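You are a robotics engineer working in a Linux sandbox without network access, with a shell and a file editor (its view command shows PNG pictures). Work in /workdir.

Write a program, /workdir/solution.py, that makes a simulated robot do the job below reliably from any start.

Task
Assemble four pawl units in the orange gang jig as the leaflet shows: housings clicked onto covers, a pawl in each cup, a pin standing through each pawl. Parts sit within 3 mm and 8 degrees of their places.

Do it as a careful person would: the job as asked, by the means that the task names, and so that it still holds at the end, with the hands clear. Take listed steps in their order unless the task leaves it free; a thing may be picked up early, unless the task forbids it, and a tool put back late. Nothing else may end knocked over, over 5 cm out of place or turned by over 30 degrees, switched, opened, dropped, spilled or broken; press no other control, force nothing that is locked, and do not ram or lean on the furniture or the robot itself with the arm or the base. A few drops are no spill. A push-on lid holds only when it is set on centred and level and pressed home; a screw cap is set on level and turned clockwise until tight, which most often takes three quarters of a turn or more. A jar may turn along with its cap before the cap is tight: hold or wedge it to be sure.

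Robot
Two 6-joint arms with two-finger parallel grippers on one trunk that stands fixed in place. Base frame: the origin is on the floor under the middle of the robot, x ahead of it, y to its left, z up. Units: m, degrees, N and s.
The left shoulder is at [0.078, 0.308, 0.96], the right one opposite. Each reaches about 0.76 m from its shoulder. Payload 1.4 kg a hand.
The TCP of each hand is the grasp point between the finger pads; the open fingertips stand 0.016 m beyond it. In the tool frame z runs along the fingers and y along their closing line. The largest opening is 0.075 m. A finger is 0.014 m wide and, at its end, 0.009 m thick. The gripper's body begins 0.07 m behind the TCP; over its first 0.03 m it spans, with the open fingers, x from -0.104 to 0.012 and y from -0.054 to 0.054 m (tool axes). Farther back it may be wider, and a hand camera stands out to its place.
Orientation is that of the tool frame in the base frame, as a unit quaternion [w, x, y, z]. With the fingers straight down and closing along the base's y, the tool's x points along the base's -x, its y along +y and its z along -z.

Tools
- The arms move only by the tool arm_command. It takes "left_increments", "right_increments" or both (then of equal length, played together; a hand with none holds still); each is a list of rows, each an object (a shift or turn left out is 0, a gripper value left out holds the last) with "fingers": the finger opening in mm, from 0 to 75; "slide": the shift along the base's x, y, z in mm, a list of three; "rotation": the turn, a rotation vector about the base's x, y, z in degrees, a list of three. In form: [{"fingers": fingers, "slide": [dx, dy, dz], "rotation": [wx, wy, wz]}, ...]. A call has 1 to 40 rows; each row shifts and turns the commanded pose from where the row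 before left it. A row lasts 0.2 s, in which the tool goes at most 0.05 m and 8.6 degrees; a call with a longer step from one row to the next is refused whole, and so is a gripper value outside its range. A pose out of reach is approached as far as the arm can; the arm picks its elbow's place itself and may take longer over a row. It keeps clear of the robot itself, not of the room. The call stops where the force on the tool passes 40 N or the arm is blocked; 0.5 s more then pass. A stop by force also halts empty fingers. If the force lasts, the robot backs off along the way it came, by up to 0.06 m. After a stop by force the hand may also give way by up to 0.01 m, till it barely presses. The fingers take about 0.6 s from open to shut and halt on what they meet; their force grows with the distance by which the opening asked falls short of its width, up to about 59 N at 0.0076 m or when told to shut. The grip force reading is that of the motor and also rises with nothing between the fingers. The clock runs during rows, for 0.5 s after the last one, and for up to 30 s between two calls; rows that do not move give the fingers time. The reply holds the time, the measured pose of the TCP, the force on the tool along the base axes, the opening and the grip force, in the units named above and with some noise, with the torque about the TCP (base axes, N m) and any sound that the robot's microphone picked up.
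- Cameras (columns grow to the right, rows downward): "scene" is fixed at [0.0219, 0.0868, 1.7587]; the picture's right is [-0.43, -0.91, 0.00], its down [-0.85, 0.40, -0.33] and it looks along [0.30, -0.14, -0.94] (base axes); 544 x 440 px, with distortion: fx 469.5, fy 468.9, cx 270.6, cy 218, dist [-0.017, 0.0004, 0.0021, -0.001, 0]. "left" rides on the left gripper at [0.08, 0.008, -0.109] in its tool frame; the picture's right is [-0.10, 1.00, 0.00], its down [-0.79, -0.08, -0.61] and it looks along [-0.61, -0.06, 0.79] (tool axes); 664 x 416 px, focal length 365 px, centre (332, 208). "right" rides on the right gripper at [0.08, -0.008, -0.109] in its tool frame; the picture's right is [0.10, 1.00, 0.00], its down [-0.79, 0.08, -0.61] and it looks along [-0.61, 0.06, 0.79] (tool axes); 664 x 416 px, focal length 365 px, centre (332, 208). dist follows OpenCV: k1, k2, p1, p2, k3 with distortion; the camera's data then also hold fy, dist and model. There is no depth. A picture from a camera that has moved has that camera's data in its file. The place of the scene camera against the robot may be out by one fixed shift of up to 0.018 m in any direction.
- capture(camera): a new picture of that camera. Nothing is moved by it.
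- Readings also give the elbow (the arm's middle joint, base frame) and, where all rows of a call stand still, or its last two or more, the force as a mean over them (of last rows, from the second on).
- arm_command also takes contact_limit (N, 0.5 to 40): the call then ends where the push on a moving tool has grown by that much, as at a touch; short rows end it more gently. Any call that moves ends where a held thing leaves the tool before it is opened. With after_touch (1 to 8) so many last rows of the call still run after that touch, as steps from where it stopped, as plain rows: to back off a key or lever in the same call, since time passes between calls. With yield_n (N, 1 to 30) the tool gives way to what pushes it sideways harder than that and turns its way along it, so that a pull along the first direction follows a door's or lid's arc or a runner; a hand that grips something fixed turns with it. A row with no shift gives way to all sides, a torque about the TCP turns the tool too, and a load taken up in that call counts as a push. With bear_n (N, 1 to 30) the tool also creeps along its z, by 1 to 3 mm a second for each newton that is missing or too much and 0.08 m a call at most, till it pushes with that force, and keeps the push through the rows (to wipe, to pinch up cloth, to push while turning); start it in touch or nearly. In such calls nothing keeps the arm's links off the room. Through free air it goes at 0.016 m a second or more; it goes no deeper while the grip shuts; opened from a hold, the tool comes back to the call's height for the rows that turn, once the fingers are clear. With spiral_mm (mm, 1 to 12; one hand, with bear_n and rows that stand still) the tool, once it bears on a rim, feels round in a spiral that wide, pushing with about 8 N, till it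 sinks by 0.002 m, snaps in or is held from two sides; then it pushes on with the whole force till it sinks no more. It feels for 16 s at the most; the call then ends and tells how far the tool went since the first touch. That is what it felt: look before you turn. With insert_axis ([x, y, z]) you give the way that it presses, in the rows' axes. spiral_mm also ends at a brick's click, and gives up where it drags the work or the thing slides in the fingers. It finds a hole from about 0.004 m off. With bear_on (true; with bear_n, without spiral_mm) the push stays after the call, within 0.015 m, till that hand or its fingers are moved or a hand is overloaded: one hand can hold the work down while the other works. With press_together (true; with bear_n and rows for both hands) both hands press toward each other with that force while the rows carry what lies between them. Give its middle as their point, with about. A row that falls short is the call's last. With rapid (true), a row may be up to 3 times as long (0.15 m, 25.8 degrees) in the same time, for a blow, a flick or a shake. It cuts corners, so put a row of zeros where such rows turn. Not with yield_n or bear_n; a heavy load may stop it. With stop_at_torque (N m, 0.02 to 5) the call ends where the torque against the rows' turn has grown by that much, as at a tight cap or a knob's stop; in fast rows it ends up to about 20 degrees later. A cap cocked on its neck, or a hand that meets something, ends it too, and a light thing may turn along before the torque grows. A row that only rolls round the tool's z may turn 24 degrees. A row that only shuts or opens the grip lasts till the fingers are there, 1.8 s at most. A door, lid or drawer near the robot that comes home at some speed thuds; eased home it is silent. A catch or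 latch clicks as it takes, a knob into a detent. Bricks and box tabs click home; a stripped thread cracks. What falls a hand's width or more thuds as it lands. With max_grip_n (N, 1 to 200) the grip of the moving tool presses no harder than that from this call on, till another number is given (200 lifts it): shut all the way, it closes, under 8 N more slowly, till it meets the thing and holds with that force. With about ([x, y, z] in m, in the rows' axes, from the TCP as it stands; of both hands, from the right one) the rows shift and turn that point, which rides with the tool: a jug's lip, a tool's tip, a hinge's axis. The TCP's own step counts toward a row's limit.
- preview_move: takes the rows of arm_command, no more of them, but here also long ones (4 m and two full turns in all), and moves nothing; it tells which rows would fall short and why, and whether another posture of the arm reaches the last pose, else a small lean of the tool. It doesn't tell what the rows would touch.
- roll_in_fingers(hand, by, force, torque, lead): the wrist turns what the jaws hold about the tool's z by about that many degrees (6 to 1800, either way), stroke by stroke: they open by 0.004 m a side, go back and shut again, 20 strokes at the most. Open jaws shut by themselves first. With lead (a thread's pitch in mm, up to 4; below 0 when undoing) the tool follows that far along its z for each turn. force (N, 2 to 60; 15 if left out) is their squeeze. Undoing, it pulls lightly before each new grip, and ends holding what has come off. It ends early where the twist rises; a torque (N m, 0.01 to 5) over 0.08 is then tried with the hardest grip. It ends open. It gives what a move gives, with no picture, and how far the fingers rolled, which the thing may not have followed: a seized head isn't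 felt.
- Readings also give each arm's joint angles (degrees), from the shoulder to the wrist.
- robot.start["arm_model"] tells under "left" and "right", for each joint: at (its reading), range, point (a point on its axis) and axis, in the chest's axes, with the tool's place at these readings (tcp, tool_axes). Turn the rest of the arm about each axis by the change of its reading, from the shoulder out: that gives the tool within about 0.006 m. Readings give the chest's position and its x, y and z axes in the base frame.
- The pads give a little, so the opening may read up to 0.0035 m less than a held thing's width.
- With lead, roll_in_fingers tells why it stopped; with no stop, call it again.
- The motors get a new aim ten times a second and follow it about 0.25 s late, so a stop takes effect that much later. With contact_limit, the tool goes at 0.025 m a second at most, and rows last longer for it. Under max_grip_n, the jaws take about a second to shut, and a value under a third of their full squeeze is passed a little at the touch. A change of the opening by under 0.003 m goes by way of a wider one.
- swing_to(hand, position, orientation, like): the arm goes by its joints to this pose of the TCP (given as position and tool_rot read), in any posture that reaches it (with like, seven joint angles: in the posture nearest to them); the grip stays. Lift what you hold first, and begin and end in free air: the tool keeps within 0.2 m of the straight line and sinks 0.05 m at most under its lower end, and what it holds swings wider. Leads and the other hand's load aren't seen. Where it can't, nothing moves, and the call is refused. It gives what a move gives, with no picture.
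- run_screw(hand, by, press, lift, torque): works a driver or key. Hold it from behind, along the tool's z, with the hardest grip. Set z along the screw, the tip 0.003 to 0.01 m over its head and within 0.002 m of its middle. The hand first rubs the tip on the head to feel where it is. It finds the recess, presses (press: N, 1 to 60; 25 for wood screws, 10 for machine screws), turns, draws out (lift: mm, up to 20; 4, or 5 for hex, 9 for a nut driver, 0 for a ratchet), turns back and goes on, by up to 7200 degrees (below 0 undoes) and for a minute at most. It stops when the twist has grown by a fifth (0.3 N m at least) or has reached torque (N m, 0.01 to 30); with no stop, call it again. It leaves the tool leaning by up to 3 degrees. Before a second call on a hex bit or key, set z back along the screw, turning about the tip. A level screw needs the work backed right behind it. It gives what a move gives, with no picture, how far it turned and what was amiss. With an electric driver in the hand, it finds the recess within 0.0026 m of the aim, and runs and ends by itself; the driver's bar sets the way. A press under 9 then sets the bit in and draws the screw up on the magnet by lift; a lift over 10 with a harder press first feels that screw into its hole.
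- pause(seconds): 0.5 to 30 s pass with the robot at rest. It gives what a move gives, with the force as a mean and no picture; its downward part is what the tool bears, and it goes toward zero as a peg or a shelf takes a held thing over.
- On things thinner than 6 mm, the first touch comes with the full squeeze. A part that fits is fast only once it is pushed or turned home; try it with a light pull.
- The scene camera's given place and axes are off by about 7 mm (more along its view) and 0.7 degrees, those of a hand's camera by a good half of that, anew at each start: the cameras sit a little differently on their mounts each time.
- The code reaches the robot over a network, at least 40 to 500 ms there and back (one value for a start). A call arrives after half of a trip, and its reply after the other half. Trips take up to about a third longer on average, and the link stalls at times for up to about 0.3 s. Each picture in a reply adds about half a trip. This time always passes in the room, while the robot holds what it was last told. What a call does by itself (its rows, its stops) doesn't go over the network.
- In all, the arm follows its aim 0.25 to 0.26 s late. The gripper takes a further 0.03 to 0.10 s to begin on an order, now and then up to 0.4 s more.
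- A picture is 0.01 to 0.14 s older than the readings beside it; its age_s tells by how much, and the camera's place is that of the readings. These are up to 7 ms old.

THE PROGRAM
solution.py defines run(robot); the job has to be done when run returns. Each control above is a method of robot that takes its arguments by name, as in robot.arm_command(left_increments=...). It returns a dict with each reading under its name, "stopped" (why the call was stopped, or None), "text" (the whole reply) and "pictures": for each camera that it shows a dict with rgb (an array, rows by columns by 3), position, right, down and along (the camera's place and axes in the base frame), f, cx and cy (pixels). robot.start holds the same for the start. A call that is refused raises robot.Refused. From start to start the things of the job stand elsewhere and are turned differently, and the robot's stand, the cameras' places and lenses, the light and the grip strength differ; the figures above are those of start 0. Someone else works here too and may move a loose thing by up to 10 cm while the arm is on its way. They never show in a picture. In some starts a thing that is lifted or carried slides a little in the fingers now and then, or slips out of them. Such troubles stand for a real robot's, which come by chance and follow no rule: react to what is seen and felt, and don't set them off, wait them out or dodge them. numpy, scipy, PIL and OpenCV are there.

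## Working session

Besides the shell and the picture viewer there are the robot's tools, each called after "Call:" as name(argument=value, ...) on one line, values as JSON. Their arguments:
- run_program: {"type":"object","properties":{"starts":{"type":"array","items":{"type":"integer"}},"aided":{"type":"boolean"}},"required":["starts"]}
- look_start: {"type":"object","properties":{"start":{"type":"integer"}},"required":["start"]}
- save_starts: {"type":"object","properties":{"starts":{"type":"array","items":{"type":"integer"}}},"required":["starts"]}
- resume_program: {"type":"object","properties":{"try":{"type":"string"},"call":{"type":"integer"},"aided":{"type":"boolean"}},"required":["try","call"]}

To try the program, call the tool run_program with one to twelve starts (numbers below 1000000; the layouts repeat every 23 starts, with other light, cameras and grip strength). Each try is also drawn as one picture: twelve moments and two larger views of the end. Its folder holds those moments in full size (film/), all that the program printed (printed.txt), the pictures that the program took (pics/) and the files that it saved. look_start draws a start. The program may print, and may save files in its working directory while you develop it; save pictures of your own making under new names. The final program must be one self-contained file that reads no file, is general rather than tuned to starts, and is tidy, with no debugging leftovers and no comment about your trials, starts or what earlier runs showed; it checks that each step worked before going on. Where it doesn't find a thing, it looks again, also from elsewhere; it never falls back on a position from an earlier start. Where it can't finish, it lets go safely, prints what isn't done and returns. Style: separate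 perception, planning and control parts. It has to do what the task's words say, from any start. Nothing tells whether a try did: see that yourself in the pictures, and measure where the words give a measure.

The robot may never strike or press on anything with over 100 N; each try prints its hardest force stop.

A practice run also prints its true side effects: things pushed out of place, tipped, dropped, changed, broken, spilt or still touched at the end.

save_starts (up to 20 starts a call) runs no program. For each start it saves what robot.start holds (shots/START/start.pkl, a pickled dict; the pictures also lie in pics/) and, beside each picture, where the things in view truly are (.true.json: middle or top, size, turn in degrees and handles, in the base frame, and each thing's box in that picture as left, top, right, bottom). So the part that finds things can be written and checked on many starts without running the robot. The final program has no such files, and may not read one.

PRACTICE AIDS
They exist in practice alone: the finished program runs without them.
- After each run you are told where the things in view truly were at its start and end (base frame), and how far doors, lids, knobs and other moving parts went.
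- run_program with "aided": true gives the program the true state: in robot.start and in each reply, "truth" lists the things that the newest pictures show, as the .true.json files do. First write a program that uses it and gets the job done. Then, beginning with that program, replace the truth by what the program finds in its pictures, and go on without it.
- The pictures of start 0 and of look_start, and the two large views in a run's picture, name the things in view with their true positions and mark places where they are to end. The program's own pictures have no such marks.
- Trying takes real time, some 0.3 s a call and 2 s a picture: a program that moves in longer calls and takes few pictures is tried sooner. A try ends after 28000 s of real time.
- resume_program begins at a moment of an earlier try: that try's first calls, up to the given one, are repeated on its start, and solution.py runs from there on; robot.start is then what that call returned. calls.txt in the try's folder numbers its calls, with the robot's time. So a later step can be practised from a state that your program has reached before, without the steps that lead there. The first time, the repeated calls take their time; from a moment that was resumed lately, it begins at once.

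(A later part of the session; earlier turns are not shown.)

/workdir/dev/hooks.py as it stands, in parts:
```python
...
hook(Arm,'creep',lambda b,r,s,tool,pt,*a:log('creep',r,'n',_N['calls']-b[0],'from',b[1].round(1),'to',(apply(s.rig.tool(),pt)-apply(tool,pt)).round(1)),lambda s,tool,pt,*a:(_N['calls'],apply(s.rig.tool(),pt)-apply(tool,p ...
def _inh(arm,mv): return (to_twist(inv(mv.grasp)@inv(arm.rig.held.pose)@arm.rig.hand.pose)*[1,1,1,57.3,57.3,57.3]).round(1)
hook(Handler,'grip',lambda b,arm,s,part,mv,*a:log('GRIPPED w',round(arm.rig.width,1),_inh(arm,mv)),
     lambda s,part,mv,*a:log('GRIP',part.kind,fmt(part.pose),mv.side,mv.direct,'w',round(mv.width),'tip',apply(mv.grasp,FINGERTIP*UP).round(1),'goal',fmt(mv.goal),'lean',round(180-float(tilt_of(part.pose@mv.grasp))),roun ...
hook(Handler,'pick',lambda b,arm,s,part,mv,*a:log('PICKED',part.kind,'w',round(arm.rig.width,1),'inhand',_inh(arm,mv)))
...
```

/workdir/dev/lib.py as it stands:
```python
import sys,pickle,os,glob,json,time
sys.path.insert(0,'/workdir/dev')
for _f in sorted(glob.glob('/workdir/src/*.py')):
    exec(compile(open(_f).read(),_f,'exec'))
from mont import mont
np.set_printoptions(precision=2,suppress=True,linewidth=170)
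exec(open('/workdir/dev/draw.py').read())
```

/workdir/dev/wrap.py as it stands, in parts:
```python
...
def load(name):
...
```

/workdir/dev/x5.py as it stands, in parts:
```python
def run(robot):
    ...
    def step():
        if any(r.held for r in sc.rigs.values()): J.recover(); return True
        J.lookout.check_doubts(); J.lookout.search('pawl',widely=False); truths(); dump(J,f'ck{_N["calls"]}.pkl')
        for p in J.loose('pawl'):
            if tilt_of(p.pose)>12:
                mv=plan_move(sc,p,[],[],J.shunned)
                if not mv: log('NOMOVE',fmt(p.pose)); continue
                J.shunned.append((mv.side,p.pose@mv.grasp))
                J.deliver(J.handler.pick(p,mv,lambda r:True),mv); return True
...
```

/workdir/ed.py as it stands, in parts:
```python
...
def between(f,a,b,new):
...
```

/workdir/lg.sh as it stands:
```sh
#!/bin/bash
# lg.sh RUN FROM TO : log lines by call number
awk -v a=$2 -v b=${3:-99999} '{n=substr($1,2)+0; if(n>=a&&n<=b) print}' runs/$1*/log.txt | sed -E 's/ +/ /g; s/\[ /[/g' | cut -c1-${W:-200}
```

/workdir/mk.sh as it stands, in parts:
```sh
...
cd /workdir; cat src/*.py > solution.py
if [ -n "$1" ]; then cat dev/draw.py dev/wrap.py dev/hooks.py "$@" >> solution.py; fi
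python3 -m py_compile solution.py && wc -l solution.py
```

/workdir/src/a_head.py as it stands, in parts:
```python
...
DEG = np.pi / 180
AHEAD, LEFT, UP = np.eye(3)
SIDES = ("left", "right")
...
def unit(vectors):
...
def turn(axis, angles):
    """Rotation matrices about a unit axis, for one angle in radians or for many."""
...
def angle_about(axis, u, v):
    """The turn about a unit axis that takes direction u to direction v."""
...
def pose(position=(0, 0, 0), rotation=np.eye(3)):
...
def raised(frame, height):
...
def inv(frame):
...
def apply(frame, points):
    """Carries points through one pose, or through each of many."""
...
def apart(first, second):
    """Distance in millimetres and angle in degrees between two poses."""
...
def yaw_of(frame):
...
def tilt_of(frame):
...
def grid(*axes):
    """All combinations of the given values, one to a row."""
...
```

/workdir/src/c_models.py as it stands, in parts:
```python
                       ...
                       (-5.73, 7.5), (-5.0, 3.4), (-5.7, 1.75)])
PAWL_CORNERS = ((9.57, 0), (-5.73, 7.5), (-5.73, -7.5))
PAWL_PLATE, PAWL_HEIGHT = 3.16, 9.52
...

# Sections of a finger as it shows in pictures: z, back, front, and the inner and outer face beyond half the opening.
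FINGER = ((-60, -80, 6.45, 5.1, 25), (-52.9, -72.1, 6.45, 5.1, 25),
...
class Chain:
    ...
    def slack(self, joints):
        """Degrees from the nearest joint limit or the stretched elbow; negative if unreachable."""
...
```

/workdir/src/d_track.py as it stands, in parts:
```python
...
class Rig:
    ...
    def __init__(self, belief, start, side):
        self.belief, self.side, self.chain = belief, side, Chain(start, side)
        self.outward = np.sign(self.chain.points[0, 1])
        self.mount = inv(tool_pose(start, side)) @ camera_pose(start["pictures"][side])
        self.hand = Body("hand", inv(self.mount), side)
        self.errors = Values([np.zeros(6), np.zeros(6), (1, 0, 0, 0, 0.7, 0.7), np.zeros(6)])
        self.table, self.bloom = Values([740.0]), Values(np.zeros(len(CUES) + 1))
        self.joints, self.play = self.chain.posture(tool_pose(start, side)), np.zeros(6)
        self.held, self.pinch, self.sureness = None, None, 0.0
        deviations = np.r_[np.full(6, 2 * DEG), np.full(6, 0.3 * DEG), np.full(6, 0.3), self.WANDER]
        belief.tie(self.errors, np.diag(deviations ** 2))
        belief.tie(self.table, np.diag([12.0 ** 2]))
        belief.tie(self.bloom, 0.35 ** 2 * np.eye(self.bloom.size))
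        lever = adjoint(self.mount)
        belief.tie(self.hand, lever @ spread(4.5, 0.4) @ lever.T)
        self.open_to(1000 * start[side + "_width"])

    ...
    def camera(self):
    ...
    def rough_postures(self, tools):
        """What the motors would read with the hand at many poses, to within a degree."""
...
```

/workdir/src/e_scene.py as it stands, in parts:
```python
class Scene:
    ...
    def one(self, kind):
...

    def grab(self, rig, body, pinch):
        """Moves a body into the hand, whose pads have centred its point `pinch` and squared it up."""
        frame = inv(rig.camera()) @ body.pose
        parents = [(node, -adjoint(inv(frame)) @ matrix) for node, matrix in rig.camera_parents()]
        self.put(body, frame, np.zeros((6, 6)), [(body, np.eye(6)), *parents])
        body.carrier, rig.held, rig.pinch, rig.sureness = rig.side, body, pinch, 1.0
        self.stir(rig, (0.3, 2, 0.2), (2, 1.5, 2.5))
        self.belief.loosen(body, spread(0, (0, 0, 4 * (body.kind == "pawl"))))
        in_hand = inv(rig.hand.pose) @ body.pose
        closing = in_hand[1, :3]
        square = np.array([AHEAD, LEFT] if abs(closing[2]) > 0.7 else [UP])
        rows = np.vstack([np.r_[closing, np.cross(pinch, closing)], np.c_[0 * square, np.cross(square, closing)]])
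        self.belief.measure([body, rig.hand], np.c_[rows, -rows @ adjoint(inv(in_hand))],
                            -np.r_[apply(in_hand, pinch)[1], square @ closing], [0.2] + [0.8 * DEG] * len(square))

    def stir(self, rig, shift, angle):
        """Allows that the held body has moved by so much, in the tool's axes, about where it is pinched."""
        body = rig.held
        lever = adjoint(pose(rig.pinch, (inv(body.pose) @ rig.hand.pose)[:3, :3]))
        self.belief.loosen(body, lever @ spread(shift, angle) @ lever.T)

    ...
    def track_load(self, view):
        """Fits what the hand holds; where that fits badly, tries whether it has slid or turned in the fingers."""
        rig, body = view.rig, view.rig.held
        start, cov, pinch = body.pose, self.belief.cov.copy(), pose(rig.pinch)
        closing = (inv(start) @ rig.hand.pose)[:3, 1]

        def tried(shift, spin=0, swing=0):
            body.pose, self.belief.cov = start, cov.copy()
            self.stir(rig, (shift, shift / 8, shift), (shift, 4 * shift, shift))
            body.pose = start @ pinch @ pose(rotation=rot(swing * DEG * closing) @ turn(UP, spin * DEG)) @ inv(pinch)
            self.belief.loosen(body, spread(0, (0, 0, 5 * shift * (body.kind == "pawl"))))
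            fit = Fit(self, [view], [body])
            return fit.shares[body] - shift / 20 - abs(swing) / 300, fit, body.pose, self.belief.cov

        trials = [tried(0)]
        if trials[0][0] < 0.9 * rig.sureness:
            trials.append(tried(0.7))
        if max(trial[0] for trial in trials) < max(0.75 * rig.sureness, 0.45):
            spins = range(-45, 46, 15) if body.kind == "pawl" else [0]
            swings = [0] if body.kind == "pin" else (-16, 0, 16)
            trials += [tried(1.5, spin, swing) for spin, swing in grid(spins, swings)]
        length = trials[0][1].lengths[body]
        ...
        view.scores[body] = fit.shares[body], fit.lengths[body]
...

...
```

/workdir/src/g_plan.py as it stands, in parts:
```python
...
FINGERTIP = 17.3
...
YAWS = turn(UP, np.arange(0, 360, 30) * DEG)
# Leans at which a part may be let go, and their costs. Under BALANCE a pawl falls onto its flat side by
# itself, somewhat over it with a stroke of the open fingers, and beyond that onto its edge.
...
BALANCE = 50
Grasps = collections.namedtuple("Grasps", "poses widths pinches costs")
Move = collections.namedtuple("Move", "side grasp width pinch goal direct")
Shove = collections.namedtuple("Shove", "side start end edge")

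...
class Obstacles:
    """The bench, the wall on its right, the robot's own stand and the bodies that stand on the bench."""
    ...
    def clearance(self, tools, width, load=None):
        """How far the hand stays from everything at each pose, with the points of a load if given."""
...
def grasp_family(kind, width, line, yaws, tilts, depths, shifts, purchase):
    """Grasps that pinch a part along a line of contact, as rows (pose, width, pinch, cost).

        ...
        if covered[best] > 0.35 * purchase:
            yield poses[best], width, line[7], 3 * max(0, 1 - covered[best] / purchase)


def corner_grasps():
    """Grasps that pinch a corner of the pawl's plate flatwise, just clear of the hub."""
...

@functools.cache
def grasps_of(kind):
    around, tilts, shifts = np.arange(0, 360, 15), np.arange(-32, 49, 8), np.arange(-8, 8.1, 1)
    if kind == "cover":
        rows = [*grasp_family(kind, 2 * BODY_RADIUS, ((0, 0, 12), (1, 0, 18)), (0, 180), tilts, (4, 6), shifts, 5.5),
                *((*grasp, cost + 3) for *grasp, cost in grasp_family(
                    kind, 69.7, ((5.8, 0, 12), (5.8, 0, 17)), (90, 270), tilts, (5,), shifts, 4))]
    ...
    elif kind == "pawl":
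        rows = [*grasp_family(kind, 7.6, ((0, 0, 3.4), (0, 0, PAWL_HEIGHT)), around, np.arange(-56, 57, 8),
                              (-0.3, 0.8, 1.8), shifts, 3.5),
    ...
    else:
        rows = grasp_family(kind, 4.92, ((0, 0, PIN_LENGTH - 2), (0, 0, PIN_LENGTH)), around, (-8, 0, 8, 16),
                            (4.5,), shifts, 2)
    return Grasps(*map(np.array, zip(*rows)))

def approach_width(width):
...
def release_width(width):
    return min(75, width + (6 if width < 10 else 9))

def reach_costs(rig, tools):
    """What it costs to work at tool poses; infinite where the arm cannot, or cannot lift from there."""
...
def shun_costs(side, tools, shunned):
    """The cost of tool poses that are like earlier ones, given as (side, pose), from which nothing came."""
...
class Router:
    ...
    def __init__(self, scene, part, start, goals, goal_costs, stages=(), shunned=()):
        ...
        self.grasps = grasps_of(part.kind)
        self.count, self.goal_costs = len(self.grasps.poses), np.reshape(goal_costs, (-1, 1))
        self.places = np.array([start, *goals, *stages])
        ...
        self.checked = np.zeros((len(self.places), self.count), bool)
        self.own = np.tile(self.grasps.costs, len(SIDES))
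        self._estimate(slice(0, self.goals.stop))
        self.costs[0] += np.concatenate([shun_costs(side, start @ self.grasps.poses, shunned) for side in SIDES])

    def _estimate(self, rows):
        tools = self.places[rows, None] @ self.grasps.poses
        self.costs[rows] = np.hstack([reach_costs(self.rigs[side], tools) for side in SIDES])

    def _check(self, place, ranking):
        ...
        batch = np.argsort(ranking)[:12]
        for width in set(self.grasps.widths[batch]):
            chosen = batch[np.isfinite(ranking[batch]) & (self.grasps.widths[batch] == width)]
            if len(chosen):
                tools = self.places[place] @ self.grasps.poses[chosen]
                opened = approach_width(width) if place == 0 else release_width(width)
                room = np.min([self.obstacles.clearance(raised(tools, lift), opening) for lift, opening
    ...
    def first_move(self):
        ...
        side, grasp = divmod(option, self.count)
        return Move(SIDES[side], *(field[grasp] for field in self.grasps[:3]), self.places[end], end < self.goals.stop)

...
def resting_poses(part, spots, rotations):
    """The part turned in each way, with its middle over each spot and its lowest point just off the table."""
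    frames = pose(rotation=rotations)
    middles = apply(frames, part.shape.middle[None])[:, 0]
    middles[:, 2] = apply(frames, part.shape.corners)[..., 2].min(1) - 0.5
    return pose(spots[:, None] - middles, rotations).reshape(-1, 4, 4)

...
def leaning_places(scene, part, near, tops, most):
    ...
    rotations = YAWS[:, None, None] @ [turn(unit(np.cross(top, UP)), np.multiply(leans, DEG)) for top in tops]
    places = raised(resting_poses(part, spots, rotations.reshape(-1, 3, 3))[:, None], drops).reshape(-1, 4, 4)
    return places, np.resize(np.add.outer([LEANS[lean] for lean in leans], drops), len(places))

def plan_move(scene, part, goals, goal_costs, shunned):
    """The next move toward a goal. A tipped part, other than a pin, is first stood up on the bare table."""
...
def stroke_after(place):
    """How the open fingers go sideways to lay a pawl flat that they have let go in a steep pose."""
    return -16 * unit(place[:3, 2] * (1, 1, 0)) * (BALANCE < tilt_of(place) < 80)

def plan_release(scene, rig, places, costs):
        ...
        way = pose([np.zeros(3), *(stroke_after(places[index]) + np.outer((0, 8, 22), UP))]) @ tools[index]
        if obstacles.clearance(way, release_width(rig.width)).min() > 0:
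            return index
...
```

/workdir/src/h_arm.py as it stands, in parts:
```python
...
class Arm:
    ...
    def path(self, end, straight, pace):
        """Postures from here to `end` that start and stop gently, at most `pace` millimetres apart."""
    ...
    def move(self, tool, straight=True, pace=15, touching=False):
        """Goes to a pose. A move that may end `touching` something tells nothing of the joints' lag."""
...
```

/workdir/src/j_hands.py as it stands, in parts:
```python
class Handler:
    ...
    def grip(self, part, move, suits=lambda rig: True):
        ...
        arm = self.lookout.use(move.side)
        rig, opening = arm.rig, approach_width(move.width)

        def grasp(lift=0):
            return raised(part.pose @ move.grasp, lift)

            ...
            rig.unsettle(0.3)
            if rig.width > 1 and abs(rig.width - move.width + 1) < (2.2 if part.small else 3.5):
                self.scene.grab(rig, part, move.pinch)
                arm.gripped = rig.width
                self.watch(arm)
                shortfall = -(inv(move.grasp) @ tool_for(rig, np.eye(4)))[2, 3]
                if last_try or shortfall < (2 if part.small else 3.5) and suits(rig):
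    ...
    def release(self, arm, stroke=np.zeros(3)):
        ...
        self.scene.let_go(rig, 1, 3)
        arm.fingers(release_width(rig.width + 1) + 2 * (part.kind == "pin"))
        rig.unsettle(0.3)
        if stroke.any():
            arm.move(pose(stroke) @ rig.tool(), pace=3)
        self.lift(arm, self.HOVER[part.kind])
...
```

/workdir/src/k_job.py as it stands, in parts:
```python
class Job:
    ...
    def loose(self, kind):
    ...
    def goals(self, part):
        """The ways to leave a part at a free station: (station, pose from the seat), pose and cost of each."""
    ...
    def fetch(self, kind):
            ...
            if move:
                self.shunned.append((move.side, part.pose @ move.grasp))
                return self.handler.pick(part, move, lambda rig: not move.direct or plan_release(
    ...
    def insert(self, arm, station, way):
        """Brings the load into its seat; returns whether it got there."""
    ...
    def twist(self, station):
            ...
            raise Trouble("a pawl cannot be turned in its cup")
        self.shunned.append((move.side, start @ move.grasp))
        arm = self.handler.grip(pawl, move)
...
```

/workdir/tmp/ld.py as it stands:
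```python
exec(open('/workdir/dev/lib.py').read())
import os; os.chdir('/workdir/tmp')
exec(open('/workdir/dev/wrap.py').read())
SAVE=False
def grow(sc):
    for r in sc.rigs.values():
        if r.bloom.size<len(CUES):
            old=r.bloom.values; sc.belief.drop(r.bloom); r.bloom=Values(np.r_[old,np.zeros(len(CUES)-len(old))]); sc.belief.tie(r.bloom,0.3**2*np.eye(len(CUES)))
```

```bash
cd /workdir; for s in 46 10 18 20; do echo == $s; W=170 ./lg.sh 027_start$s 20 | grep -v "look\|move \|creep\|adopt\|housing \[\|cover \[\|pin \[" | uniq; done
```

```text
== 46
[30 91s] SURVEYED
[30 91s] jig [381.3 -27.4 25.5] z0 0.11 yaw 0.5 tilt 0.2 
[30 91s] rack [537.4 -246. 8.1] z0 -0.29 yaw 0.4 tilt 0.0 
[30 91s] strip [534.5 193.8 9.9] z0 -0.11 yaw 0.4 tilt 0.1 
[30 91s] leaflet [730.3 -60.1 133.5] z0 0.0 yaw -9.0 tilt 0.0 
[38 117s] SEARCHED pawl [530. 154. 10.] ['[534.8 216. 15.5] yaw -50.0 tilt 0.4', '[532.2 153. 14.1] yaw -6.0 tilt 107.7', '[522.6 251.9 7.4] yaw -86.4 tilt 0.3', '[522.6 
[38 117s] TRUE [533. 246. 13.] -87.0 0
[38 117s] TRUE [546. 210. 21.] -50.0 0
[38 117s] TRUE [545. 145. 13.] 13.0 108
[38 117s] TRUE [527. 117. 15.] -167.0 108
[38 117s] GRIP pawl [532.2 153. 14.1] yaw -6.0 tilt 107.7 left False w 3 tip [-0.1 5.9 1.6] goal [539.7 13.8 5.8] yaw 0.0 tilt 58.0 lean 29 39
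[40 148s] fingers 11.2 11.0 jitter [0.9 -0.5 3.1]
[49 160s] fingers 0 2.6 jitter [0.8 0.5 0.3]
[50 160s] GRIPPED w 2.6 [-1.1 0. -0.4 0.4 0.7 0.1]
[52 164s] PICKED pawl w 2.6 inhand [-0.9 0.1 -0.5 0.5 0. 0.1]
[64 181s] DOWN [0.7 1. -0.4] yaw -0.7 tilt 0.6 inhand [4.5 1.6 22.5] w 2.8
[65 183s] fingers 9.8 9.3 jitter [-0.2 -0.1 1. ]
[67 189s] LOSE pawl [543.32 11.02 8.37]
[69 193s] fingers 75 74.8 jitter [2.4 -1.1 5. ]
[74 208s] SEARCHED pawl [543. 11. 8.] ['[540.3 16.9 -0.2] yaw 1.0 tilt 0.4']
[74 208s] TRUE [533. 246. 13.] -87.0 0
[74 208s] TRUE [546. 210. 21.] -50.0 0
[74 208s] TRUE [551. 14. 5.] 0.0 0
[74 208s] TRUE [527. 117. 15.] -167.0 108
[74 208s] GRIP pawl [523.2 121. 14.2] yaw 12.5 tilt 108.2 left False w 3 tip [4.8 0. 1.6] goal [493.1 348.2 5.5] yaw 120.0 tilt 58.0 lean 18 32
[78 227s] fingers 11.2 11.1 jitter [-1. 0.7 -1.4]
[95 247s] fingers 0 2.6 jitter [1.8 -0.2 0.2]
[96 247s] GRIPPED w 2.6 [-0.8 0. 1.3 -0. 0.8 0.1]
[98 251s] PICKED pawl w 2.6 inhand [-0.7 0.1 1.3 0. 0.8 0.2]
[110 270s] DOWN [0.7 -0.2 -0.5] yaw -0.1 tilt 0.3 inhand [0.5 1.5 20.8] w 2.6
[111 273s] fingers 9.6 9.1 jitter [0.2 0. 0.5]
[113 279s] LOSE pawl [494.39 346.3 9.95]
[115 284s] fingers 75 75.0 jitter [1.1 0.1 1.8]
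[120 296s] SEARCHED pawl [494. 346. 10.] ['[491.2 352.5 -0. ] yaw 120.3 tilt 1.0']
[120 296s] TRUE [533. 246. 13.] -87.0 0
[120 296s] TRUE [546. 210. 21.] -50.0 0
[120 296s] TRUE [551. 14. 5.] 0.0 0
[120 296s] TRUE [501. 351. 5.] 120.0 0
[120 296s] jig [381.6 -27.8 25.6] z0 0.23 yaw 0.4 tilt 0.2 
[120 296s] rack [537.6 -246.7 8.1] z0 -0.32 yaw 0.4 tilt 0.0 
[120 296s] strip [535.3 193.2 9.8] z0 -0.19 yaw 0.4 tilt 0.1 
[120 296s] leaflet [730.3 -60.1 133.5] z0 0.0 yaw -9.0 tilt 0.0 
[120 296s] pawl [536.4 213.8 20.4] z0 15.65 yaw -49.7 tilt 0.1 
[120 296s] pawl [523.1 249.1 12.4] z0 7.68 yaw -86.9 tilt 0.2 
[120 296s] pawl [542.1 16.8 4.5] z0 -0.22 yaw 1.1 tilt 0.3 
[120 296s] pawl [490.2 354. 4.7] z0 -0.02 yaw 120.3 tilt 1.0 
== 10
[28 80s] SURVEYED
[28 80s] jig [393.6 12.7 25.5] z0 0.12 yaw -1.2 tilt 0.2 
[28 80s] rack [543.6 -210.4 8.2] z0 -0.25 yaw -1.2 tilt 0.1 
[28 80s] strip [553.1 229.5 10. ] z0 -0.04 yaw -1.1 tilt 0.1 
[28 80s] leaflet [736. 44.9 133.5] z0 0.0 yaw -6.0 tilt 0.0 
[36 106s] SEARCHED pawl [547. 190. 10.] ['[540.8 205.5 7.7] yaw -24.0 tilt 0.1', '[545. 254.6 12.7] yaw -54.9 tilt 34.6', '[558.9 152.6 14.1] yaw 8.1 tilt 110.1', '[566.7
[36 106s] TRUE [557. 298. 13.] -94.0 0
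[36 106s] TRUE [535. 264. 18.] -59.0 34
[36 106s] TRUE [535. 215. 13.] -23.0 0
[36 106s] TRUE [556. 160. 12.] 40.0 110
[36 106s] GRIP pawl [545. 254.6 12.7] yaw -54.9 tilt 34.6 left False w 8 tip [-1.8 -1.8 5.6] goal [307.4 225.9 2.4] yaw 30.0 tilt 12.0 lean 11 12
[40 145s] fingers 15.6 16.1 jitter [-0.5 -0.2 -1. ]
[50 159s] fingers 0 6.8 jitter [0.1 0. 0.6]
[51 159s] GRIPPED w 6.8 [5. -0.6 -0.3 -10.3 -21.4 33.8]
[53 164s] PICKED pawl w 6.8 inhand [5. -0.6 -0.1 -10.1 -21.7 33.8]
[65 183s] DOWN [-0.1 1. 0.5] yaw -0.6 tilt 0.4 inhand [-0.5 -0.3 23.5] w 6.8
[66 185s] fingers 13.8 13.6 jitter [0.1 -0.1 0.1]
[67 188s] LOSE pawl [307.98 226.59 7.92]
[69 193s] fingers 75 75.0 jitter [0.4 -0.1 0.2]
[76 211s] SEARCHED pawl [308. 227. 8.] ['[305.8 225.9 0. ] yaw 29.5 tilt 0.6']
[76 211s] TRUE [557. 298. 13.] -94.0 0
[76 211s] TRUE [300. 232. 5.] 31.0 0
[76 211s] TRUE [535. 215. 13.] -23.0 0
[76 211s] TRUE [556. 160. 12.] 40.0 110
[76 211s] NOMOVE [558.7 153.3 14.1] yaw 8.2 tilt 110.2
[76 211s] jig [393.3 13.5 25.5] z0 0.15 yaw -1.1 tilt 0.2 
[76 211s] rack [543.5 -209.5 8.2] z0 -0.25 yaw -1.1 tilt 0.1 
[76 211s] strip [552.5 230.4 9.8] z0 -0.17 yaw -1.1 tilt 0.2 
[76 211s] leaflet [736. 44.9 133.5] z0 0.0 yaw -6.0 tilt 0.0 
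[76 211s] pawl [542.2 205.4 12.4] z0 7.67 yaw -24.1 tilt 0.2 
[76 211s] pawl [562.3 150.5 11.8] z0 14.1 yaw 38.8 tilt 110.2 
[76 211s] pawl [566.2 288.8 12.4] z0 7.67 yaw -94.7 tilt 0.5 
[76 211s] pawl [307.4 226.8 4.8] z0 0.05 yaw 29.5 tilt 0.6 
== 18
[30 95s] SURVEYED
[30 95s] jig [375.5 126.9 25.5] z0 0.13 yaw 1.1 tilt 0.1 
[30 95s] rack [534.3 -90.1 8.2] z0 -0.2 yaw 1.1 tilt 0.0 
[30 95s] strip [526.3 349.7 9.9] z0 -0.08 yaw 1.1 tilt 0.1 
[30 95s] leaflet [716. 160.1 133.5] z0 0.0 yaw 6.0 tilt 0.0 
[38 117s] SEARCHED pawl [522. 310. 10.] ['[527.8 284.1 15.6] yaw 31.0 tilt 0.2', '[526. 372.1 15.8] yaw -48.8 tilt 0.4', '[537.1 339.6 14.1] yaw -7.8 tilt 110.0', '[525.1
[38 117s] TRUE [545. 393. 17.] -98.0 35
[38 117s] TRUE [546. 360. 21.] -50.0 0
[38 117s] TRUE [559. 333. 13.] -27.0 108
[38 117s] TRUE [547. 275. 21.] 30.0 0
[38 117s] GRIP pawl [537.1 339.6 14.1] yaw -7.8 tilt 110.0 left False w 3 tip [-0.1 -5.9 1.6] goal [404.7 318.5 5.8] yaw 0.0 tilt 58.0 lean 30 39
[41 143s] fingers 11.2 10.9 jitter [0.9 0.3 1. ]
[51 156s] fingers 0 2.6 jitter [0.7 -0. 0.6]
[52 156s] GRIPPED w 2.6 [-0.9 0.1 0.2 0.3 1.5 0.4]
[54 159s] PICKED pawl w 2.6 inhand [-1.1 0.1 0.3 0.5 1.8 0.5]
[67 175s] DOWN [-0.4 -0.7 0.7] yaw -0.3 tilt 0.1 inhand [3.9 -1.6 22. ] w 2.6
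[68 177s] fingers 9.6 9.1 jitter [0.3 0.1 0.3]
[70 182s] LOSE pawl [407.27 322.46 9.03]
[72 187s] fingers 75 75.1 jitter [-0.2 0. -1. ]
[77 198s] SEARCHED pawl [407. 322. 9.] ['[406.4 324. 6.3] yaw 10.1 tilt 109.6']
[77 198s] TRUE [545. 393. 17.] -98.0 35
[77 198s] TRUE [546. 360. 21.] -50.0 0
[77 198s] TRUE [427. 319. 4.] -23.0 110
[77 198s] TRUE [547. 275. 21.] 30.0 0
[77 198s] GRIP pawl [524.9 408.4 13.3] yaw -95.4 tilt 35.2 left False w 8 tip [2.6 -0. 5.6] goal [419.8 415.9 2.5] yaw 90.0 tilt 12.0 lean 12 12
[81 229s] fingers 15.6 16.0 jitter [-0.2 -0.1 -0.6]
[104 250s] fingers 0 0.4 jitter [-0.2 -0.2 2.1]
[105 251s] fingers 15.6 16.2 jitter [0.3 -0. 1.6]
[107 253s] LOSE pawl [525.53 403.85 16.18]
[107 253s] TROUBLE a pawl is not where it was
[108 255s] fingers 22.2 22.0 jitter [-1.3 0. -0.8]
[111 264s] fingers 75 74.6 jitter [1.9 -0.3 0.2]
[116 276s] SEARCHED pawl [526. 404. 16.] ['[521.3 406.7 7.9] yaw -107.8 tilt 0.4']
[116 276s] TRUE [540. 394. 13.] -109.0 0
[116 276s] TRUE [546. 360. 21.] -50.0 0
[116 276s] TRUE [427. 319. 4.] -23.0 110
[116 276s] TRUE [547. 275. 21.] 30.0 0
[116 276s] GRIP pawl [406.9 323.9 6.3] yaw 9.8 tilt 109.5 left False w 3 tip [-4. -3.5 1.6] goal [404.6 319.1 5.5] yaw 0.0 tilt 58.0 lean 20 32
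[119 298s] fingers 11.2 11.9 jitter [1. -0.2 1.3]
[129 309s] fingers 0 2.2 jitter [0.4 -0.3 0.7]
[130 309s] GRIPPED w 2.2 [-0. 0.1 -0.7 0.1 0.6 -0.1]
[132 312s] PICKED pawl w 2.2 inhand [0.1 0.1 -0.6 0.2 0.3 0.1]
[141 324s] DOWN [-1.4 -0.4 0.3] yaw 1.2 tilt 0.2 inhand [-2.4 -1.5 22.6] w 2.2
[142 325s] fingers 9.2 9.0 jitter [-0.8 0.1 -0.2]
[144 330s] LOSE pawl [406.78 322.65 8.3 ]
[147 336s] fingers 75 74.9 jitter [-0. 0.2 0.6]
[152 348s] SEARCHED pawl [407. 323. 8.] ['[402.5 316.1 -0. ] yaw 1.9 tilt 0.3']
[152 348s] TRUE [540. 394. 13.] -109.0 0
[152 348s] TRUE [546. 360. 21.] -50.0 0
[152 348s] TRUE [422. 308. 5.] 1.0 0
[152 348s] TRUE [547. 275. 21.] 30.0 0
[152 348s] jig [375.9 127.8 25.5] z0 0.14 yaw 1.1 tilt 0.1 
[152 348s] rack [534.9 -89.4 8.1] z0 -0.29 yaw 1.0 tilt 0.1 
[152 348s] strip [526.7 350.6 9.9] z0 -0.09 yaw 1.1 tilt 0.3 
[152 348s] leaflet [716. 160.1 133.5] z0 0.0 yaw 6.0 tilt 0.0 
[152 348s] pawl [529.7 285.5 20.5] z0 15.73 yaw 30.9 tilt 0.3 
[152 348s] pawl [527.6 371.2 20.6] z0 15.85 yaw -48.8 tilt 0.1 
[152 348s] pawl [520.6 405.1 12.7] z0 7.91 yaw -107.8 tilt 0.3 
[152 348s] pawl [404.3 316.1 4.7] z0 -0.02 yaw 1.9 tilt 0.3 
== 20
[29 94s] SURVEYED
[29 94s] jig [436.1 10.5 25.4] z0 0.01 yaw -1.5 tilt 0.0 
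[29 94s] rack [585. -213.5 8.2] z0 -0.21 yaw -1.5 tilt 0.1 
[29 94s] strip [597. 226.3 9.9] z0 -0.06 yaw -1.5 tilt 0.1 
[29 94s] leaflet [756. -94.9 133.5] z0 0.0 yaw 6.0 tilt 0.0 
[37 116s] SEARCHED pawl [591. 186. 10.] ['[597.7 247.4 16. ] yaw -51.7 tilt 0.2', '[596.6 203.4 15.8] yaw -11.6 tilt 0.2', '[608. 155.6 14.3] yaw 36.9 tilt 111.0']
[45 149s] SEARCHED pawl [593. 266. 10.] ['[606.1 286.1 11.8] yaw -96.4 tilt 42.2']
[45 149s] TRUE [605. 297. 15.] -101.0 43
[45 149s] TRUE [596. 260. 21.] -50.0 0
[45 149s] TRUE [597. 218. 21.] -10.0 0
[45 149s] TRUE [612. 170. 12.] 77.0 110
[45 149s] NOMOVE [608. 155.6 14.3] yaw 36.9 tilt 110.9
[45 149s] GRIP pawl [606.1 286.1 11.8] yaw -96.4 tilt 42.2 left False w 8 tip [1. 3.6 8.8] goal [346.8 256. 2.8] yaw 0.0 tilt 24.0 lean 17 33
[47 178s] fingers 15.6 14.9 jitter [-0.9 0.5 -0.2]
[63 193s] fingers 0 6.5 jitter [1.2 -0.3 0.3]
[64 193s] GRIPPED w 6.5 [-1.2 -3.8 1. -19.4 -2.1 -14.8]
[66 197s] PICKED pawl w 6.5 inhand [-1.3 -3.8 1. -19.6 -1.9 -14.8]
[80 215s] DOWN [0.7 1.2 0.8] yaw -0.6 tilt 1.3 inhand [10.7 0.2 18.9] w 6.5
[81 218s] fingers 13.5 13.6 jitter [-0.4 -0.6 -0.2]
[82 220s] LOSE pawl [504.83 208.38 8.65]
[84 226s] fingers 75 74.9 jitter [0.5 -0. -0.8]
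[89 237s] SEARCHED pawl [505. 208. 9.] ['[504.8 212.5 -0. ] yaw -157.9 tilt 0.5']
[89 237s] TRUE [502. 224. 5.] -157.0 0
[89 237s] TRUE [596. 260. 21.] -50.0 0
[89 237s] TRUE [597. 218. 21.] -10.0 0
[89 237s] TRUE [612. 170. 12.] 77.0 110
[89 237s] NOMOVE [607.7 155.7 14.3] yaw 36.4 tilt 110.5
[89 237s] jig [435.7 9.8 25.3] z0 -0.0 yaw -1.6 tilt 0.1 
[89 237s] rack [584.3 -214.4 8.2] z0 -0.22 yaw -1.6 tilt 0.1 
[89 237s] strip [596.7 225.5 10. ] z0 -0.04 yaw -1.5 tilt 0.2 
[89 237s] leaflet [756. -94.9 133.5] z0 0.0 yaw 6.0 tilt 0.0 
[89 237s] pawl [598.5 246. 20.7] z0 15.9 yaw -51.5 tilt 0.1 
[89 237s] pawl [598. 203.1 20.6] z0 15.82 yaw -11.5 tilt 0.1 
[89 237s] pawl [612.1 155.3 11.8] z0 14.28 yaw 75.1 tilt 110.5 
[89 237s] pawl [503.1 211.8 4.7] z0 -0.04 yaw -157.9 tilt 0.5 
```

```bash
cd /workdir; cat > tmp/t2.py <<'EOF'
exec(open('/workdir/tmp/ld.py').read())
def fmt(x): return f"{x[:3,3].round(1)} yaw {yaw_of(x):.1f} tilt {float(tilt_of(x)):.1f}"
for f in ('027_start10/state.pkl','027_start20/state.pkl','026_start47/ck541.pkl'):
    J=load('/workdir/runs/'+f); sc=J.scene
    for p in J.loose('pawl'):
        if tilt_of(p.pose)>60:
            g=grasps_of('pawl'); T=p.pose@g.poses; m=(T[:,2,2]<-0.6)&(g.widths!=7.6)
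            print(f,fmt(p.pose),'axis',p.pose[:3,2],'in strip',apply(inv(sc.one('strip').pose),p.middle))
            ob=Obstacles(sc,[p]); w=g.widths[m][0]
            print(np.c_[180-tilt_of(T[m]),g.costs[m],[sc.rigs[s].chain.slack(sc.rigs[s].rough_postures(T[m])) for s in SIDES][0],reach_costs(sc.rigs['left'],T[m]),reach_costs(sc.rigs['right'],T[m]),ob.clearance(T[m],w),ob.clearance(T[m],approach_width(w)),sc.rigs['left'].rough_postures(T[m])/DEG][:44:2 if w>5 else 1])
EOF
python3 tmp/t2.py
```

```text
027_start10/state.pkl [558.7 153.3  14.1] yaw 8.2 tilt 110.2 axis [ 0.48 -0.81 -0.35] in strip [ 11.3  -79.7   11.97]
[[  48.08    0.    -27.81     inf     inf  -29.4   -32.27   -1.12   57.16   96.18    8.93   43.89  145.81]
 [  41.2     0.    -23.14     inf     inf  -19.78  -22.64   -0.2    57.49   88.11   24.56   48.9   141.14]
 [  34.72    0.    -20.       inf     inf   -9.75  -12.62    0.98   59.43   78.57   38.94   54.26  138.  ]
 [  28.88    0.    -18.02     inf     inf    0.     -2.38    2.37   63.06   67.06   52.84   59.77  136.02]
 [  28.88    0.    -90.       inf     inf   -1.     -1.      7.98     nan     nan     nan   59.84  -37.58]
 [  34.72    0.     17.84    1.54     inf    0.     -1.52    6.27   70.84   45.68   56.86   54.9   -35.67]
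 [  41.2     0.     26.96    2.17     inf    0.     -2.09    4.59   62.94   63.91   39.53   50.05  -32.85]
 [  48.08    0.     33.68    2.95     inf  -13.02  -13.02    3.     58.1    77.37   23.12   45.41  -28.87]
 [  23.9     2.77  -90.       inf     inf  -20.    -20.     20.37     nan     nan     nan   90.13 -125.03]
 [  23.9     1.9   -90.       inf     inf  -23.35  -23.35   20.08     nan     nan     nan   90.25 -125.29]
 [  23.9     2.77  -90.       inf     inf  -24.    -24.     19.79     nan     nan     nan   90.37 -125.55]
 [  20.21    1.54  -90.       inf     inf    3.34    3.27   23.98     nan     nan     nan  100.56 -122.51]
 [  20.21    0.66  -90.       inf     inf    1.95    1.95   23.67     nan     nan     nan  100.64 -122.81]
 [  20.21    1.54  -90.       inf     inf   -0.22   -0.22   23.37     nan     nan     nan  100.73 -123.11]
 [  24.93    1.12   -3.26     inf     inf    3.94    3.95   27.46   75.59   37.98   78.32  111.68 -121.26]
 [  24.93    0.24   -3.59     inf     inf    3.94    3.95   27.16   76.49   35.94   79.33  111.73 -121.59]
 [  24.93    1.12   -3.92     inf     inf    3.37    3.51   26.85   77.5    33.69   80.44  111.78 -121.92]
 [  34.78    1.54   -3.71     inf     inf   -3.65   -6.41   30.6    66.45   62.41   56.43  123.29 -121.71]
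 [  34.78    0.66   -4.06     inf     inf   -3.     -4.82   30.31   66.69   61.5    56.9   123.31 -122.06]
 [  34.78    1.54   -4.41     inf     inf   -3.     -3.23   30.03   66.95   60.57   57.37  123.32 -122.41]
 [  46.6     2.77   -6.96     inf     inf  -30.    -30.     33.13   63.35   77.59   36.43  135.06 -124.96]
 [  46.6     1.9    -7.31     inf     inf  -28.14  -28.14   32.89   63.32   77.03   36.76  135.03 -125.31]]
027_start20/state.pkl [607.7 155.7  14.3] yaw 36.4 tilt 110.5 axis [ 0.85 -0.4  -0.35] in strip [ 17.25 -69.7   11.83]
[[  49.06    0.    -48.64     inf     inf  -29.63  -33.16    6.36   54.26  109.07  -27.42   65.41 -166.64]
 [  42.76    0.    -53.06     inf     inf  -20.31  -23.84    5.4    52.78  102.38  -10.27   63.21 -171.06]
 [  36.98    0.    -57.68     inf     inf  -10.63  -14.16    4.69   53.58   93.09    7.38   61.89 -175.68]
 [  32.01    0.    -61.7      inf     inf   -0.78   -4.32    4.23   56.81   81.02   25.45   61.41  179.7 ]
 [  32.01    0.      4.52     inf     inf    0.     -2.6     4.23   84.19   19.04   60.04   61.41   -0.3 ]
 [  36.98    0.     23.9     1.74     inf    0.     -3.26    4.01   65.99   57.8    30.58   61.59    3.63]
 [  42.76    0.     32.75    2.33     inf   -0.28   -3.81    3.95   58.84   75.5    11.12   62.38    7.63]
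 [  49.06    0.     39.25    3.07     inf   -0.72   -4.26    4.09   54.86   88.5    -6.71   63.83   11.57]
 [  27.46    2.77  -90.       inf     inf  -31.06  -31.06   13.       nan     nan     nan   74.16 -100.45]
 [  27.46    1.9   -90.       inf     inf  -29.21  -29.21   12.7      nan     nan     nan   74.28 -100.73]
 [  27.46    2.77  -90.       inf     inf  -28.69  -28.69   12.4      nan     nan     nan   74.4  -101.02]
 [  20.97    1.54  -90.       inf     inf  -27.54  -27.54   17.05     nan     nan     nan   86.5   -96.32]
 [  20.97    0.66  -90.       inf     inf  -28.    -28.     16.74     nan     nan     nan   86.61  -96.62]
 [  20.97    1.54  -90.       inf     inf  -28.    -28.     16.42     nan     nan     nan   86.73  -96.91]
 [  22.37    1.12  -90.       inf     inf  -13.    -13.     20.97     nan     nan     nan   99.1   -92.69]
 [  22.37    0.24  -90.       inf     inf  -13.    -13.     20.65     nan     nan     nan   99.21  -92.99]
 [  22.37    1.12  -90.       inf     inf  -13.17  -13.17   20.33     nan     nan     nan   99.32  -93.3 ]
 [  30.59    1.54  -90.       inf     inf  -13.    -13.     24.56     nan     nan     nan  111.85  -89.21]
 [  30.59    0.66  -90.       inf     inf  -13.    -13.     24.25     nan     nan     nan  111.96  -89.51]
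 [  30.59    1.54  -90.       inf     inf  -13.    -13.     23.95     nan     nan     nan  112.07  -89.82]
 [  41.78    2.77  -90.       inf     inf  -13.55  -16.35   27.66     nan     nan     nan  124.68  -85.49]
 [  41.78    1.9   -90.       inf     inf  -11.57  -14.36   27.39     nan     nan     nan  124.78  -85.8 ]]
026_start47/ck541.pkl [615.7 194.2   9. ] yaw -78.0 tilt 178.3 axis [-0.   -0.03 -1.  ] in strip [ 30.72 -95.87   4.48]
[[ 48.42   0.   -58.53    inf    inf -31.01 -31.24   8.42  55.02 112.65 -38.41  83.76 176.53]
 [ 40.43   0.   -57.79    inf    inf -21.   -21.23   8.57  51.79 108.03 -22.55  84.4  175.79]
 [ 32.44   0.   -57.19    inf    inf -10.46 -10.69   8.76  50.66 101.05  -6.44  85.14 175.19]
 [ 24.45   0.   -56.75    inf    inf   0.     0.     8.98  51.74  91.73   9.78  85.95 174.75]
 [ 16.48   0.   -56.46    inf    inf  -3.75  -3.75   9.23  55.11  79.82  26.29  86.79 174.46]
 [  8.56   0.   -56.31    inf    inf -24.69 -24.69   9.48  61.16  64.29  43.73  87.63 174.31]
 [  1.69   0.   -56.27    inf    inf -36.   -36.     9.74  72.07  40.41  64.65  88.44 174.27]
 [  7.77   0.   -90.      inf    inf -36.   -36.     9.99    nan    nan    nan  89.22 174.35]
 [ 15.68   0.   -90.      inf    inf -36.   -36.    10.24    nan    nan    nan  89.95 174.52]
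 [ 23.65   0.   -90.      inf    inf -36.   -36.    10.47    nan    nan    nan  90.62 174.76]
 [ 31.64   0.   -90.      inf    inf -40.   -40.    10.69    nan    nan    nan  91.23 175.07]
 [ 39.63   0.   -90.      inf    inf -40.   -40.    10.89    nan    nan    nan  91.78 175.43]
 [ 47.62   0.   -90.      inf    inf -40.   -40.    11.08    nan    nan    nan  92.26 175.83]
 [ 47.62   0.   -90.      inf    inf -40.   -40.    11.58    nan    nan    nan  91.89  -3.84]
 [ 39.63   0.   -90.      inf    inf -40.   -40.    11.45    nan    nan    nan  91.42  -4.14]
 [ 31.64   0.   -90.      inf    inf -40.   -40.    11.31    nan    nan    nan  90.9   -4.4 ]
 [ 23.65   0.   -90.      inf    inf -40.   -40.    11.15    nan    nan    nan  90.35  -4.62]
 [ 15.68   0.   -90.      inf    inf -40.   -40.    10.97    nan    nan    nan  89.75  -4.78]
 [  7.77   0.   -90.      inf    inf -40.   -40.    10.78    nan    nan    nan  89.12  -4.87]
 [  1.69   0.   -90.      inf    inf -40.   -40.    10.56    nan    nan    nan  88.45  -4.9 ]
 [  8.56   0.   -90.      inf    inf -32.   -32.    10.34    nan    nan    nan  87.75  -4.85]
 [ 16.48   0.   -90.      inf    inf -15.67 -15.67  10.1     nan    nan    nan  87.03  -4.7 ]]
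```

```bash
cd /workdir; cat > tmp/e5.py <<'EOF'
import sys,re; sys.path.insert(0,'/workdir'); from ed import *
sub('c_','''# Sections of a finger as''','''# A way to hold a part: the tool's pose in the part's axes as the fingers begin to close and once they
# have squared it up, the width between the pads, and a point of the part that they centre.
Grasp = collections.namedtuple("Grasp", "pose settled width pinch cost")

# Sections of a finger as''')
sub('d_','self.held, self.pinch, self.sureness','self.held, self.grasp, self.sureness')
sub('e_','''    def grab(self, rig, body, pinch):
        """Moves a body into the hand, whose pads have centred its point `pinch` and squared it up."""
        frame = inv(rig.camera()) @ body.pose
''','''    def grab(self, rig, body, grasp):
        """Moves a body into the hand, whose pads have centred it and squared it up."""
        frame, pinch = inv(rig.camera()) @ body.pose @ grasp.pose @ inv(grasp.settled), grasp.pinch
''')
sub('e_','rig.held, rig.pinch, rig.sureness = rig.side, body, pinch, 1.0','rig.held, rig.grasp, rig.sureness = rig.side, body, grasp, 1.0')
sub('e_','pose(rig.pinch, (inv','pose(rig.grasp.pinch, (inv')
sub('e_','pose(rig.pinch)','pose(rig.grasp.pinch)')
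between('g_','# Leans at which a part may','Shove = coll','''# Leans at which a part may be let go, and their costs. Up to 60 degrees a pawl falls onto its flat side.
LEANS = {0: 0, 12: 0.4, 24: 1.5, 34: 3, 44: 5, 52: 5, 59: 7, 100: 12, 115: 12, 180: 20}

Move = collections.namedtuple("Move", "side grasp goal direct")
''')
sub('g_','along a line of contact, as rows (pose, width, pinch, cost).','along a line of contact.')
sub('g_','yield poses[best], width, line[7], 3 * max(0, 1 - covered[best] / purchase)','yield Grasp(poses[best], poses[best], width, line[7], 3 * max(0, 1 - covered[best] / purchase))')
between('g_','def corner_grasps','@functools.cache\ndef grasps_of','''def corner_grasps(corner):
    """Grasps that pinch a corner of the pawl's plate flatwise, just clear of the hub."""
    for swing, shift, flip, roll in grid((-28, -14, 0, 14, 28), (-3.5, 0, 3.5), (1, -1), (0, 12, 24, 34)):
        outward = turn(UP, swing * DEG) @ unit(corner)
        purchase, sideways = corner @ outward - 4.8, np.cross(outward, UP)
        pinch = corner - purchase / 2 * outward + PAWL_PLATE / 2 * UP
        tool = pose((FINGERTIP - purchase / 2) * outward + shift * sideways,
                    np.c_[flip * sideways, flip * UP, -outward])
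        yield Grasp(pose(pinch, turn(sideways, -roll * DEG)) @ tool, pose(pinch) @ tool, PAWL_PLATE, pinch,
                    2 * (4.8 - purchase) + abs(shift) / 4 + (roll / 28) ** 2)


def rim_grasps(corner, shifts):
    """Grasps that take an overturned pawl across its plate, from a corner to the opposite edge."""
    middle, heading = 1.85 * unit(corner), angle_about(UP, LEFT, corner) / DEG
    return grasp_family("pawl", 15.4, (middle, middle + PAWL_PLATE * UP), (heading, heading + 180),
                        np.arange(132, 229, 8), (3, 4.5), shifts, 3)


''')
sub('g_','''*((*grasp, cost + 3) for *grasp, cost in grasp_family(''','''*(grasp._replace(cost=grasp.cost + 3) for grasp in grasp_family(''')
between('g_','''        rows = [*grasp_family(kind, 7.6''','    else:\n        rows = grasp_family(kind, 4.92','''        rows = list(grasp_family(kind, 7.6, ((0, 0, 3.4), (0, 0, PAWL_HEIGHT)), around, np.arange(-56, 57, 8),
                                 (-0.3, 0.8, 1.8), shifts, 3.5))
        for corner in np.array(PAWL_CORNERS):
            rows += [*corner_grasps(corner), *rim_grasps(corner, shifts)]
''')
sub('c_','((9.57, 0), (-5.73, 7.5), (-5.73, -7.5))','((9.57, 0, 0), (-5.73, 7.5, 0), (-5.73, -7.5, 0))')
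sub('g_','return Grasps(*map','return Grasp(*map')
sub('g_','''def grasps_of(kind):
''','''def grasps_of(kind):
    """All grasps of a kind of part, as one Grasp of arrays."""
''')
sub('g_','return min(75, width + (6 if width < 10 else 9))','return min(75, width + (3.6 if width < 4 else 6 if width < 10 else 9))')
sub('g_','len(self.grasps.poses), np.resh','len(self.grasps.pose), np.resh')
sub('g_','np.tile(self.grasps.costs,','np.tile(self.grasps.cost,')
sub('g_','''        self._estimate(slice(0, self.goals.stop))
        self.costs[0] += np.concatenate([shun_costs(side, start @ self.grasps.poses, shunned) for side in SIDES])

    def _estimate(self, rows):
        tools = self.places[rows, None] @ self.grasps.poses
        self.costs[rows] = np.hstack([reach_costs(self.rigs[side], tools) for side in SIDES])
''','''        tools = start @ self.grasps.pose
        self.costs[0] = np.hstack([reach_costs(self.rigs[side], tools) + shun_costs(side, tools, shunned)
                                   for side in SIDES])
        self._estimate(self.goals)

    def _estimate(self, rows):
        tools = self.places[rows, None] @ self.grasps.settled
        self.costs[rows] = np.hstack([reach_costs(self.rigs[side], tools) for side in SIDES])
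''')
sub('g_','for width in set(self.grasps.widths[batch]):','for width in set(self.grasps.width[batch]):')
sub('g_','(self.grasps.widths[batch] == width)','(self.grasps.width[batch] == width)')
sub('g_','''                tools = self.places[place] @ self.grasps.poses[chosen]
''','''                tools = self.places[place] @ (self.grasps.settled if place else self.grasps.pose)[chosen]
''')
sub('g_','''Move(SIDES[side], *(field[grasp] for field in self.grasps[:3]), self.places[end], end < self.goals.stop)''',
 '''Move(SIDES[side], Grasp(*(field[grasp] for field in self.grasps)), self.places[end], end < self.goals.stop)''')
sub('g_','''    places = raised(resting_poses(part, spots, rotations.reshape(-1, 3, 3))[:, None], drops).reshape(-1, 4, 4)
    return places, np.resize(np.add.outer([LEANS[lean] for lean in leans], drops), len(places))''',
'''    places = raised(resting_poses(part, spots, rotations.reshape(-1, 3, 3))[:, None], drops).reshape(-1, 4, 4)
    return places, np.resize(np.add.outer([LEANS[lean] for lean in leans], 1.5 * drops), len(places))''')
sub('g_','[..., 2].min(1) - 0.5\n','[..., 2].min(1)\n')
sub('g_','and its lowest point just off the table','and its lowest point on the table')
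sub('g_','(BALANCE < tilt_of(place) < 80)','(40 < tilt_of(place) < 80)')
sub('g_','obstacles.clearance(way, release_width(rig.width))','obstacles.clearance(way, release_width(rig.grasp.width - 0.8))')
sub('j_','approach_width(move.width)','approach_width(move.grasp.width)')
sub('j_','raised(part.pose @ move.grasp, lift)','raised(part.pose @ move.grasp.pose, lift)')
sub('j_','rig.width - move.width + 1','rig.width - move.grasp.width + 1')
sub('j_','self.scene.grab(rig, part, move.pinch)','self.scene.grab(rig, part, move.grasp)')
sub('j_','inv(move.grasp) @ tool_for','inv(move.grasp.settled) @ tool_for')
sub('j_','release_width(rig.width + 1) + 2','release_width(rig.grasp.width) + 2')
sub('j_','arm.move(pose(stroke) @ rig.tool(), pace=3)','arm.move(pose(stroke - 1.5 * UP) @ rig.tool(), pace=3, touching=True)')
sub('k_','part.pose @ move.grasp))','part.pose @ move.grasp.pose))')
sub('k_','start @ move.grasp))','start @ move.grasp.pose))')
s=open('dev/hooks.py').read()
s=s.replace('inv(mv.grasp)@','inv(mv.grasp.settled)@').replace('mv.width','mv.grasp.width').replace('apply(mv.grasp,','apply(mv.grasp.settled,').replace('part.pose@mv.grasp)','part.pose@mv.grasp.pose)').replace('mv.goal@mv.grasp)','mv.goal@mv.grasp.settled)').replace("'goal',fmt","'roll',round(apart(mv.grasp.pose,mv.grasp.settled)[1]),'goal',fmt")
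open('dev/hooks.py','w').write(s)
s=open('dev/x5.py').read().replace('p.pose@mv.grasp)','p.pose@mv.grasp.pose)'); open('dev/x5.py','w').write(s)
EOF
python3 tmp/e5.py
cat > tmp/t2.py <<'EOF'
exec(open('/workdir/tmp/ld.py').read())
def fmt(x): return f"{x[:3,3].round(1)} yaw {yaw_of(x):.1f} tilt {float(tilt_of(x)):.1f}"
for f in ('027_start10/state.pkl','027_start20/state.pkl','026_start47/ck541.pkl','027_start18/ck38.pkl','027_start46/ck38.pkl'):
    J=load('/workdir/runs/'+f); sc=J.scene
    for p in J.loose('pawl'):
        if tilt_of(p.pose)>60:
            t=time.time(); mv=plan_move(sc,p,[],[],[]); g=mv and mv.grasp
            print(f,fmt(p.pose),mv and (mv.side,round(g.width,1),apply(g.settled,FINGERTIP*UP).round(1),round(apart(g.pose,g.settled)[1]),fmt(mv.goal),round(180-float(tilt_of(p.pose@g.pose))),round(180-float(tilt_of(mv.goal@g.settled)))),round(time.time()-t,1))
EOF
python3 tmp/t2.py
```

```text
027_start10/state.pkl [558.7 153.3  14.1] yaw 8.2 tilt 110.2 ('left', np.float64(3.2), array([-2.9,  3.8,  1.6]), 24, '[313.2 167.5   5. ] yaw -120.0 tilt 59.0', 14, 34) 29.4
027_start20/state.pkl [607.7 155.7  14.3] yaw 36.4 tilt 110.5 ('left', np.float64(3.2), array([-1.1,  9.2,  1.6]), 34, '[458.3 166.1   4.6] yaw -60.0 tilt 52.0', 36, 51) 14.2
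026_start47/ck541.pkl [615.7 194.2   9. ] yaw -78.0 tilt 178.3 None 10.5
027_start18/ck38.pkl [537.1 339.6  14.1] yaw -7.8 tilt 110.0 ('left', np.float64(3.2), array([-0.1, -5.9,  1.6]), 12, '[404.8 318.8   4.9] yaw 0.0 tilt 52.0', 23, 43) 17.7
027_start46/ck38.pkl [532.2 153.   14.1] yaw -6.0 tilt 107.7 ('left', np.float64(3.2), array([-4. ,  3.5,  1.6]), 12, '[539.8  13.5   4.9] yaw 0.0 tilt 52.0', 10, 39) 20.8
027_start46/ck38.pkl [522.6 121.5  14.1] yaw 13.7 tilt 107.8 ('left', np.float64(3.2), array([4.8, 0. , 1.6]), 12, '[541.2  12.4   4.7] yaw 120.0 tilt 52.0', 6, 38) 14.5
```

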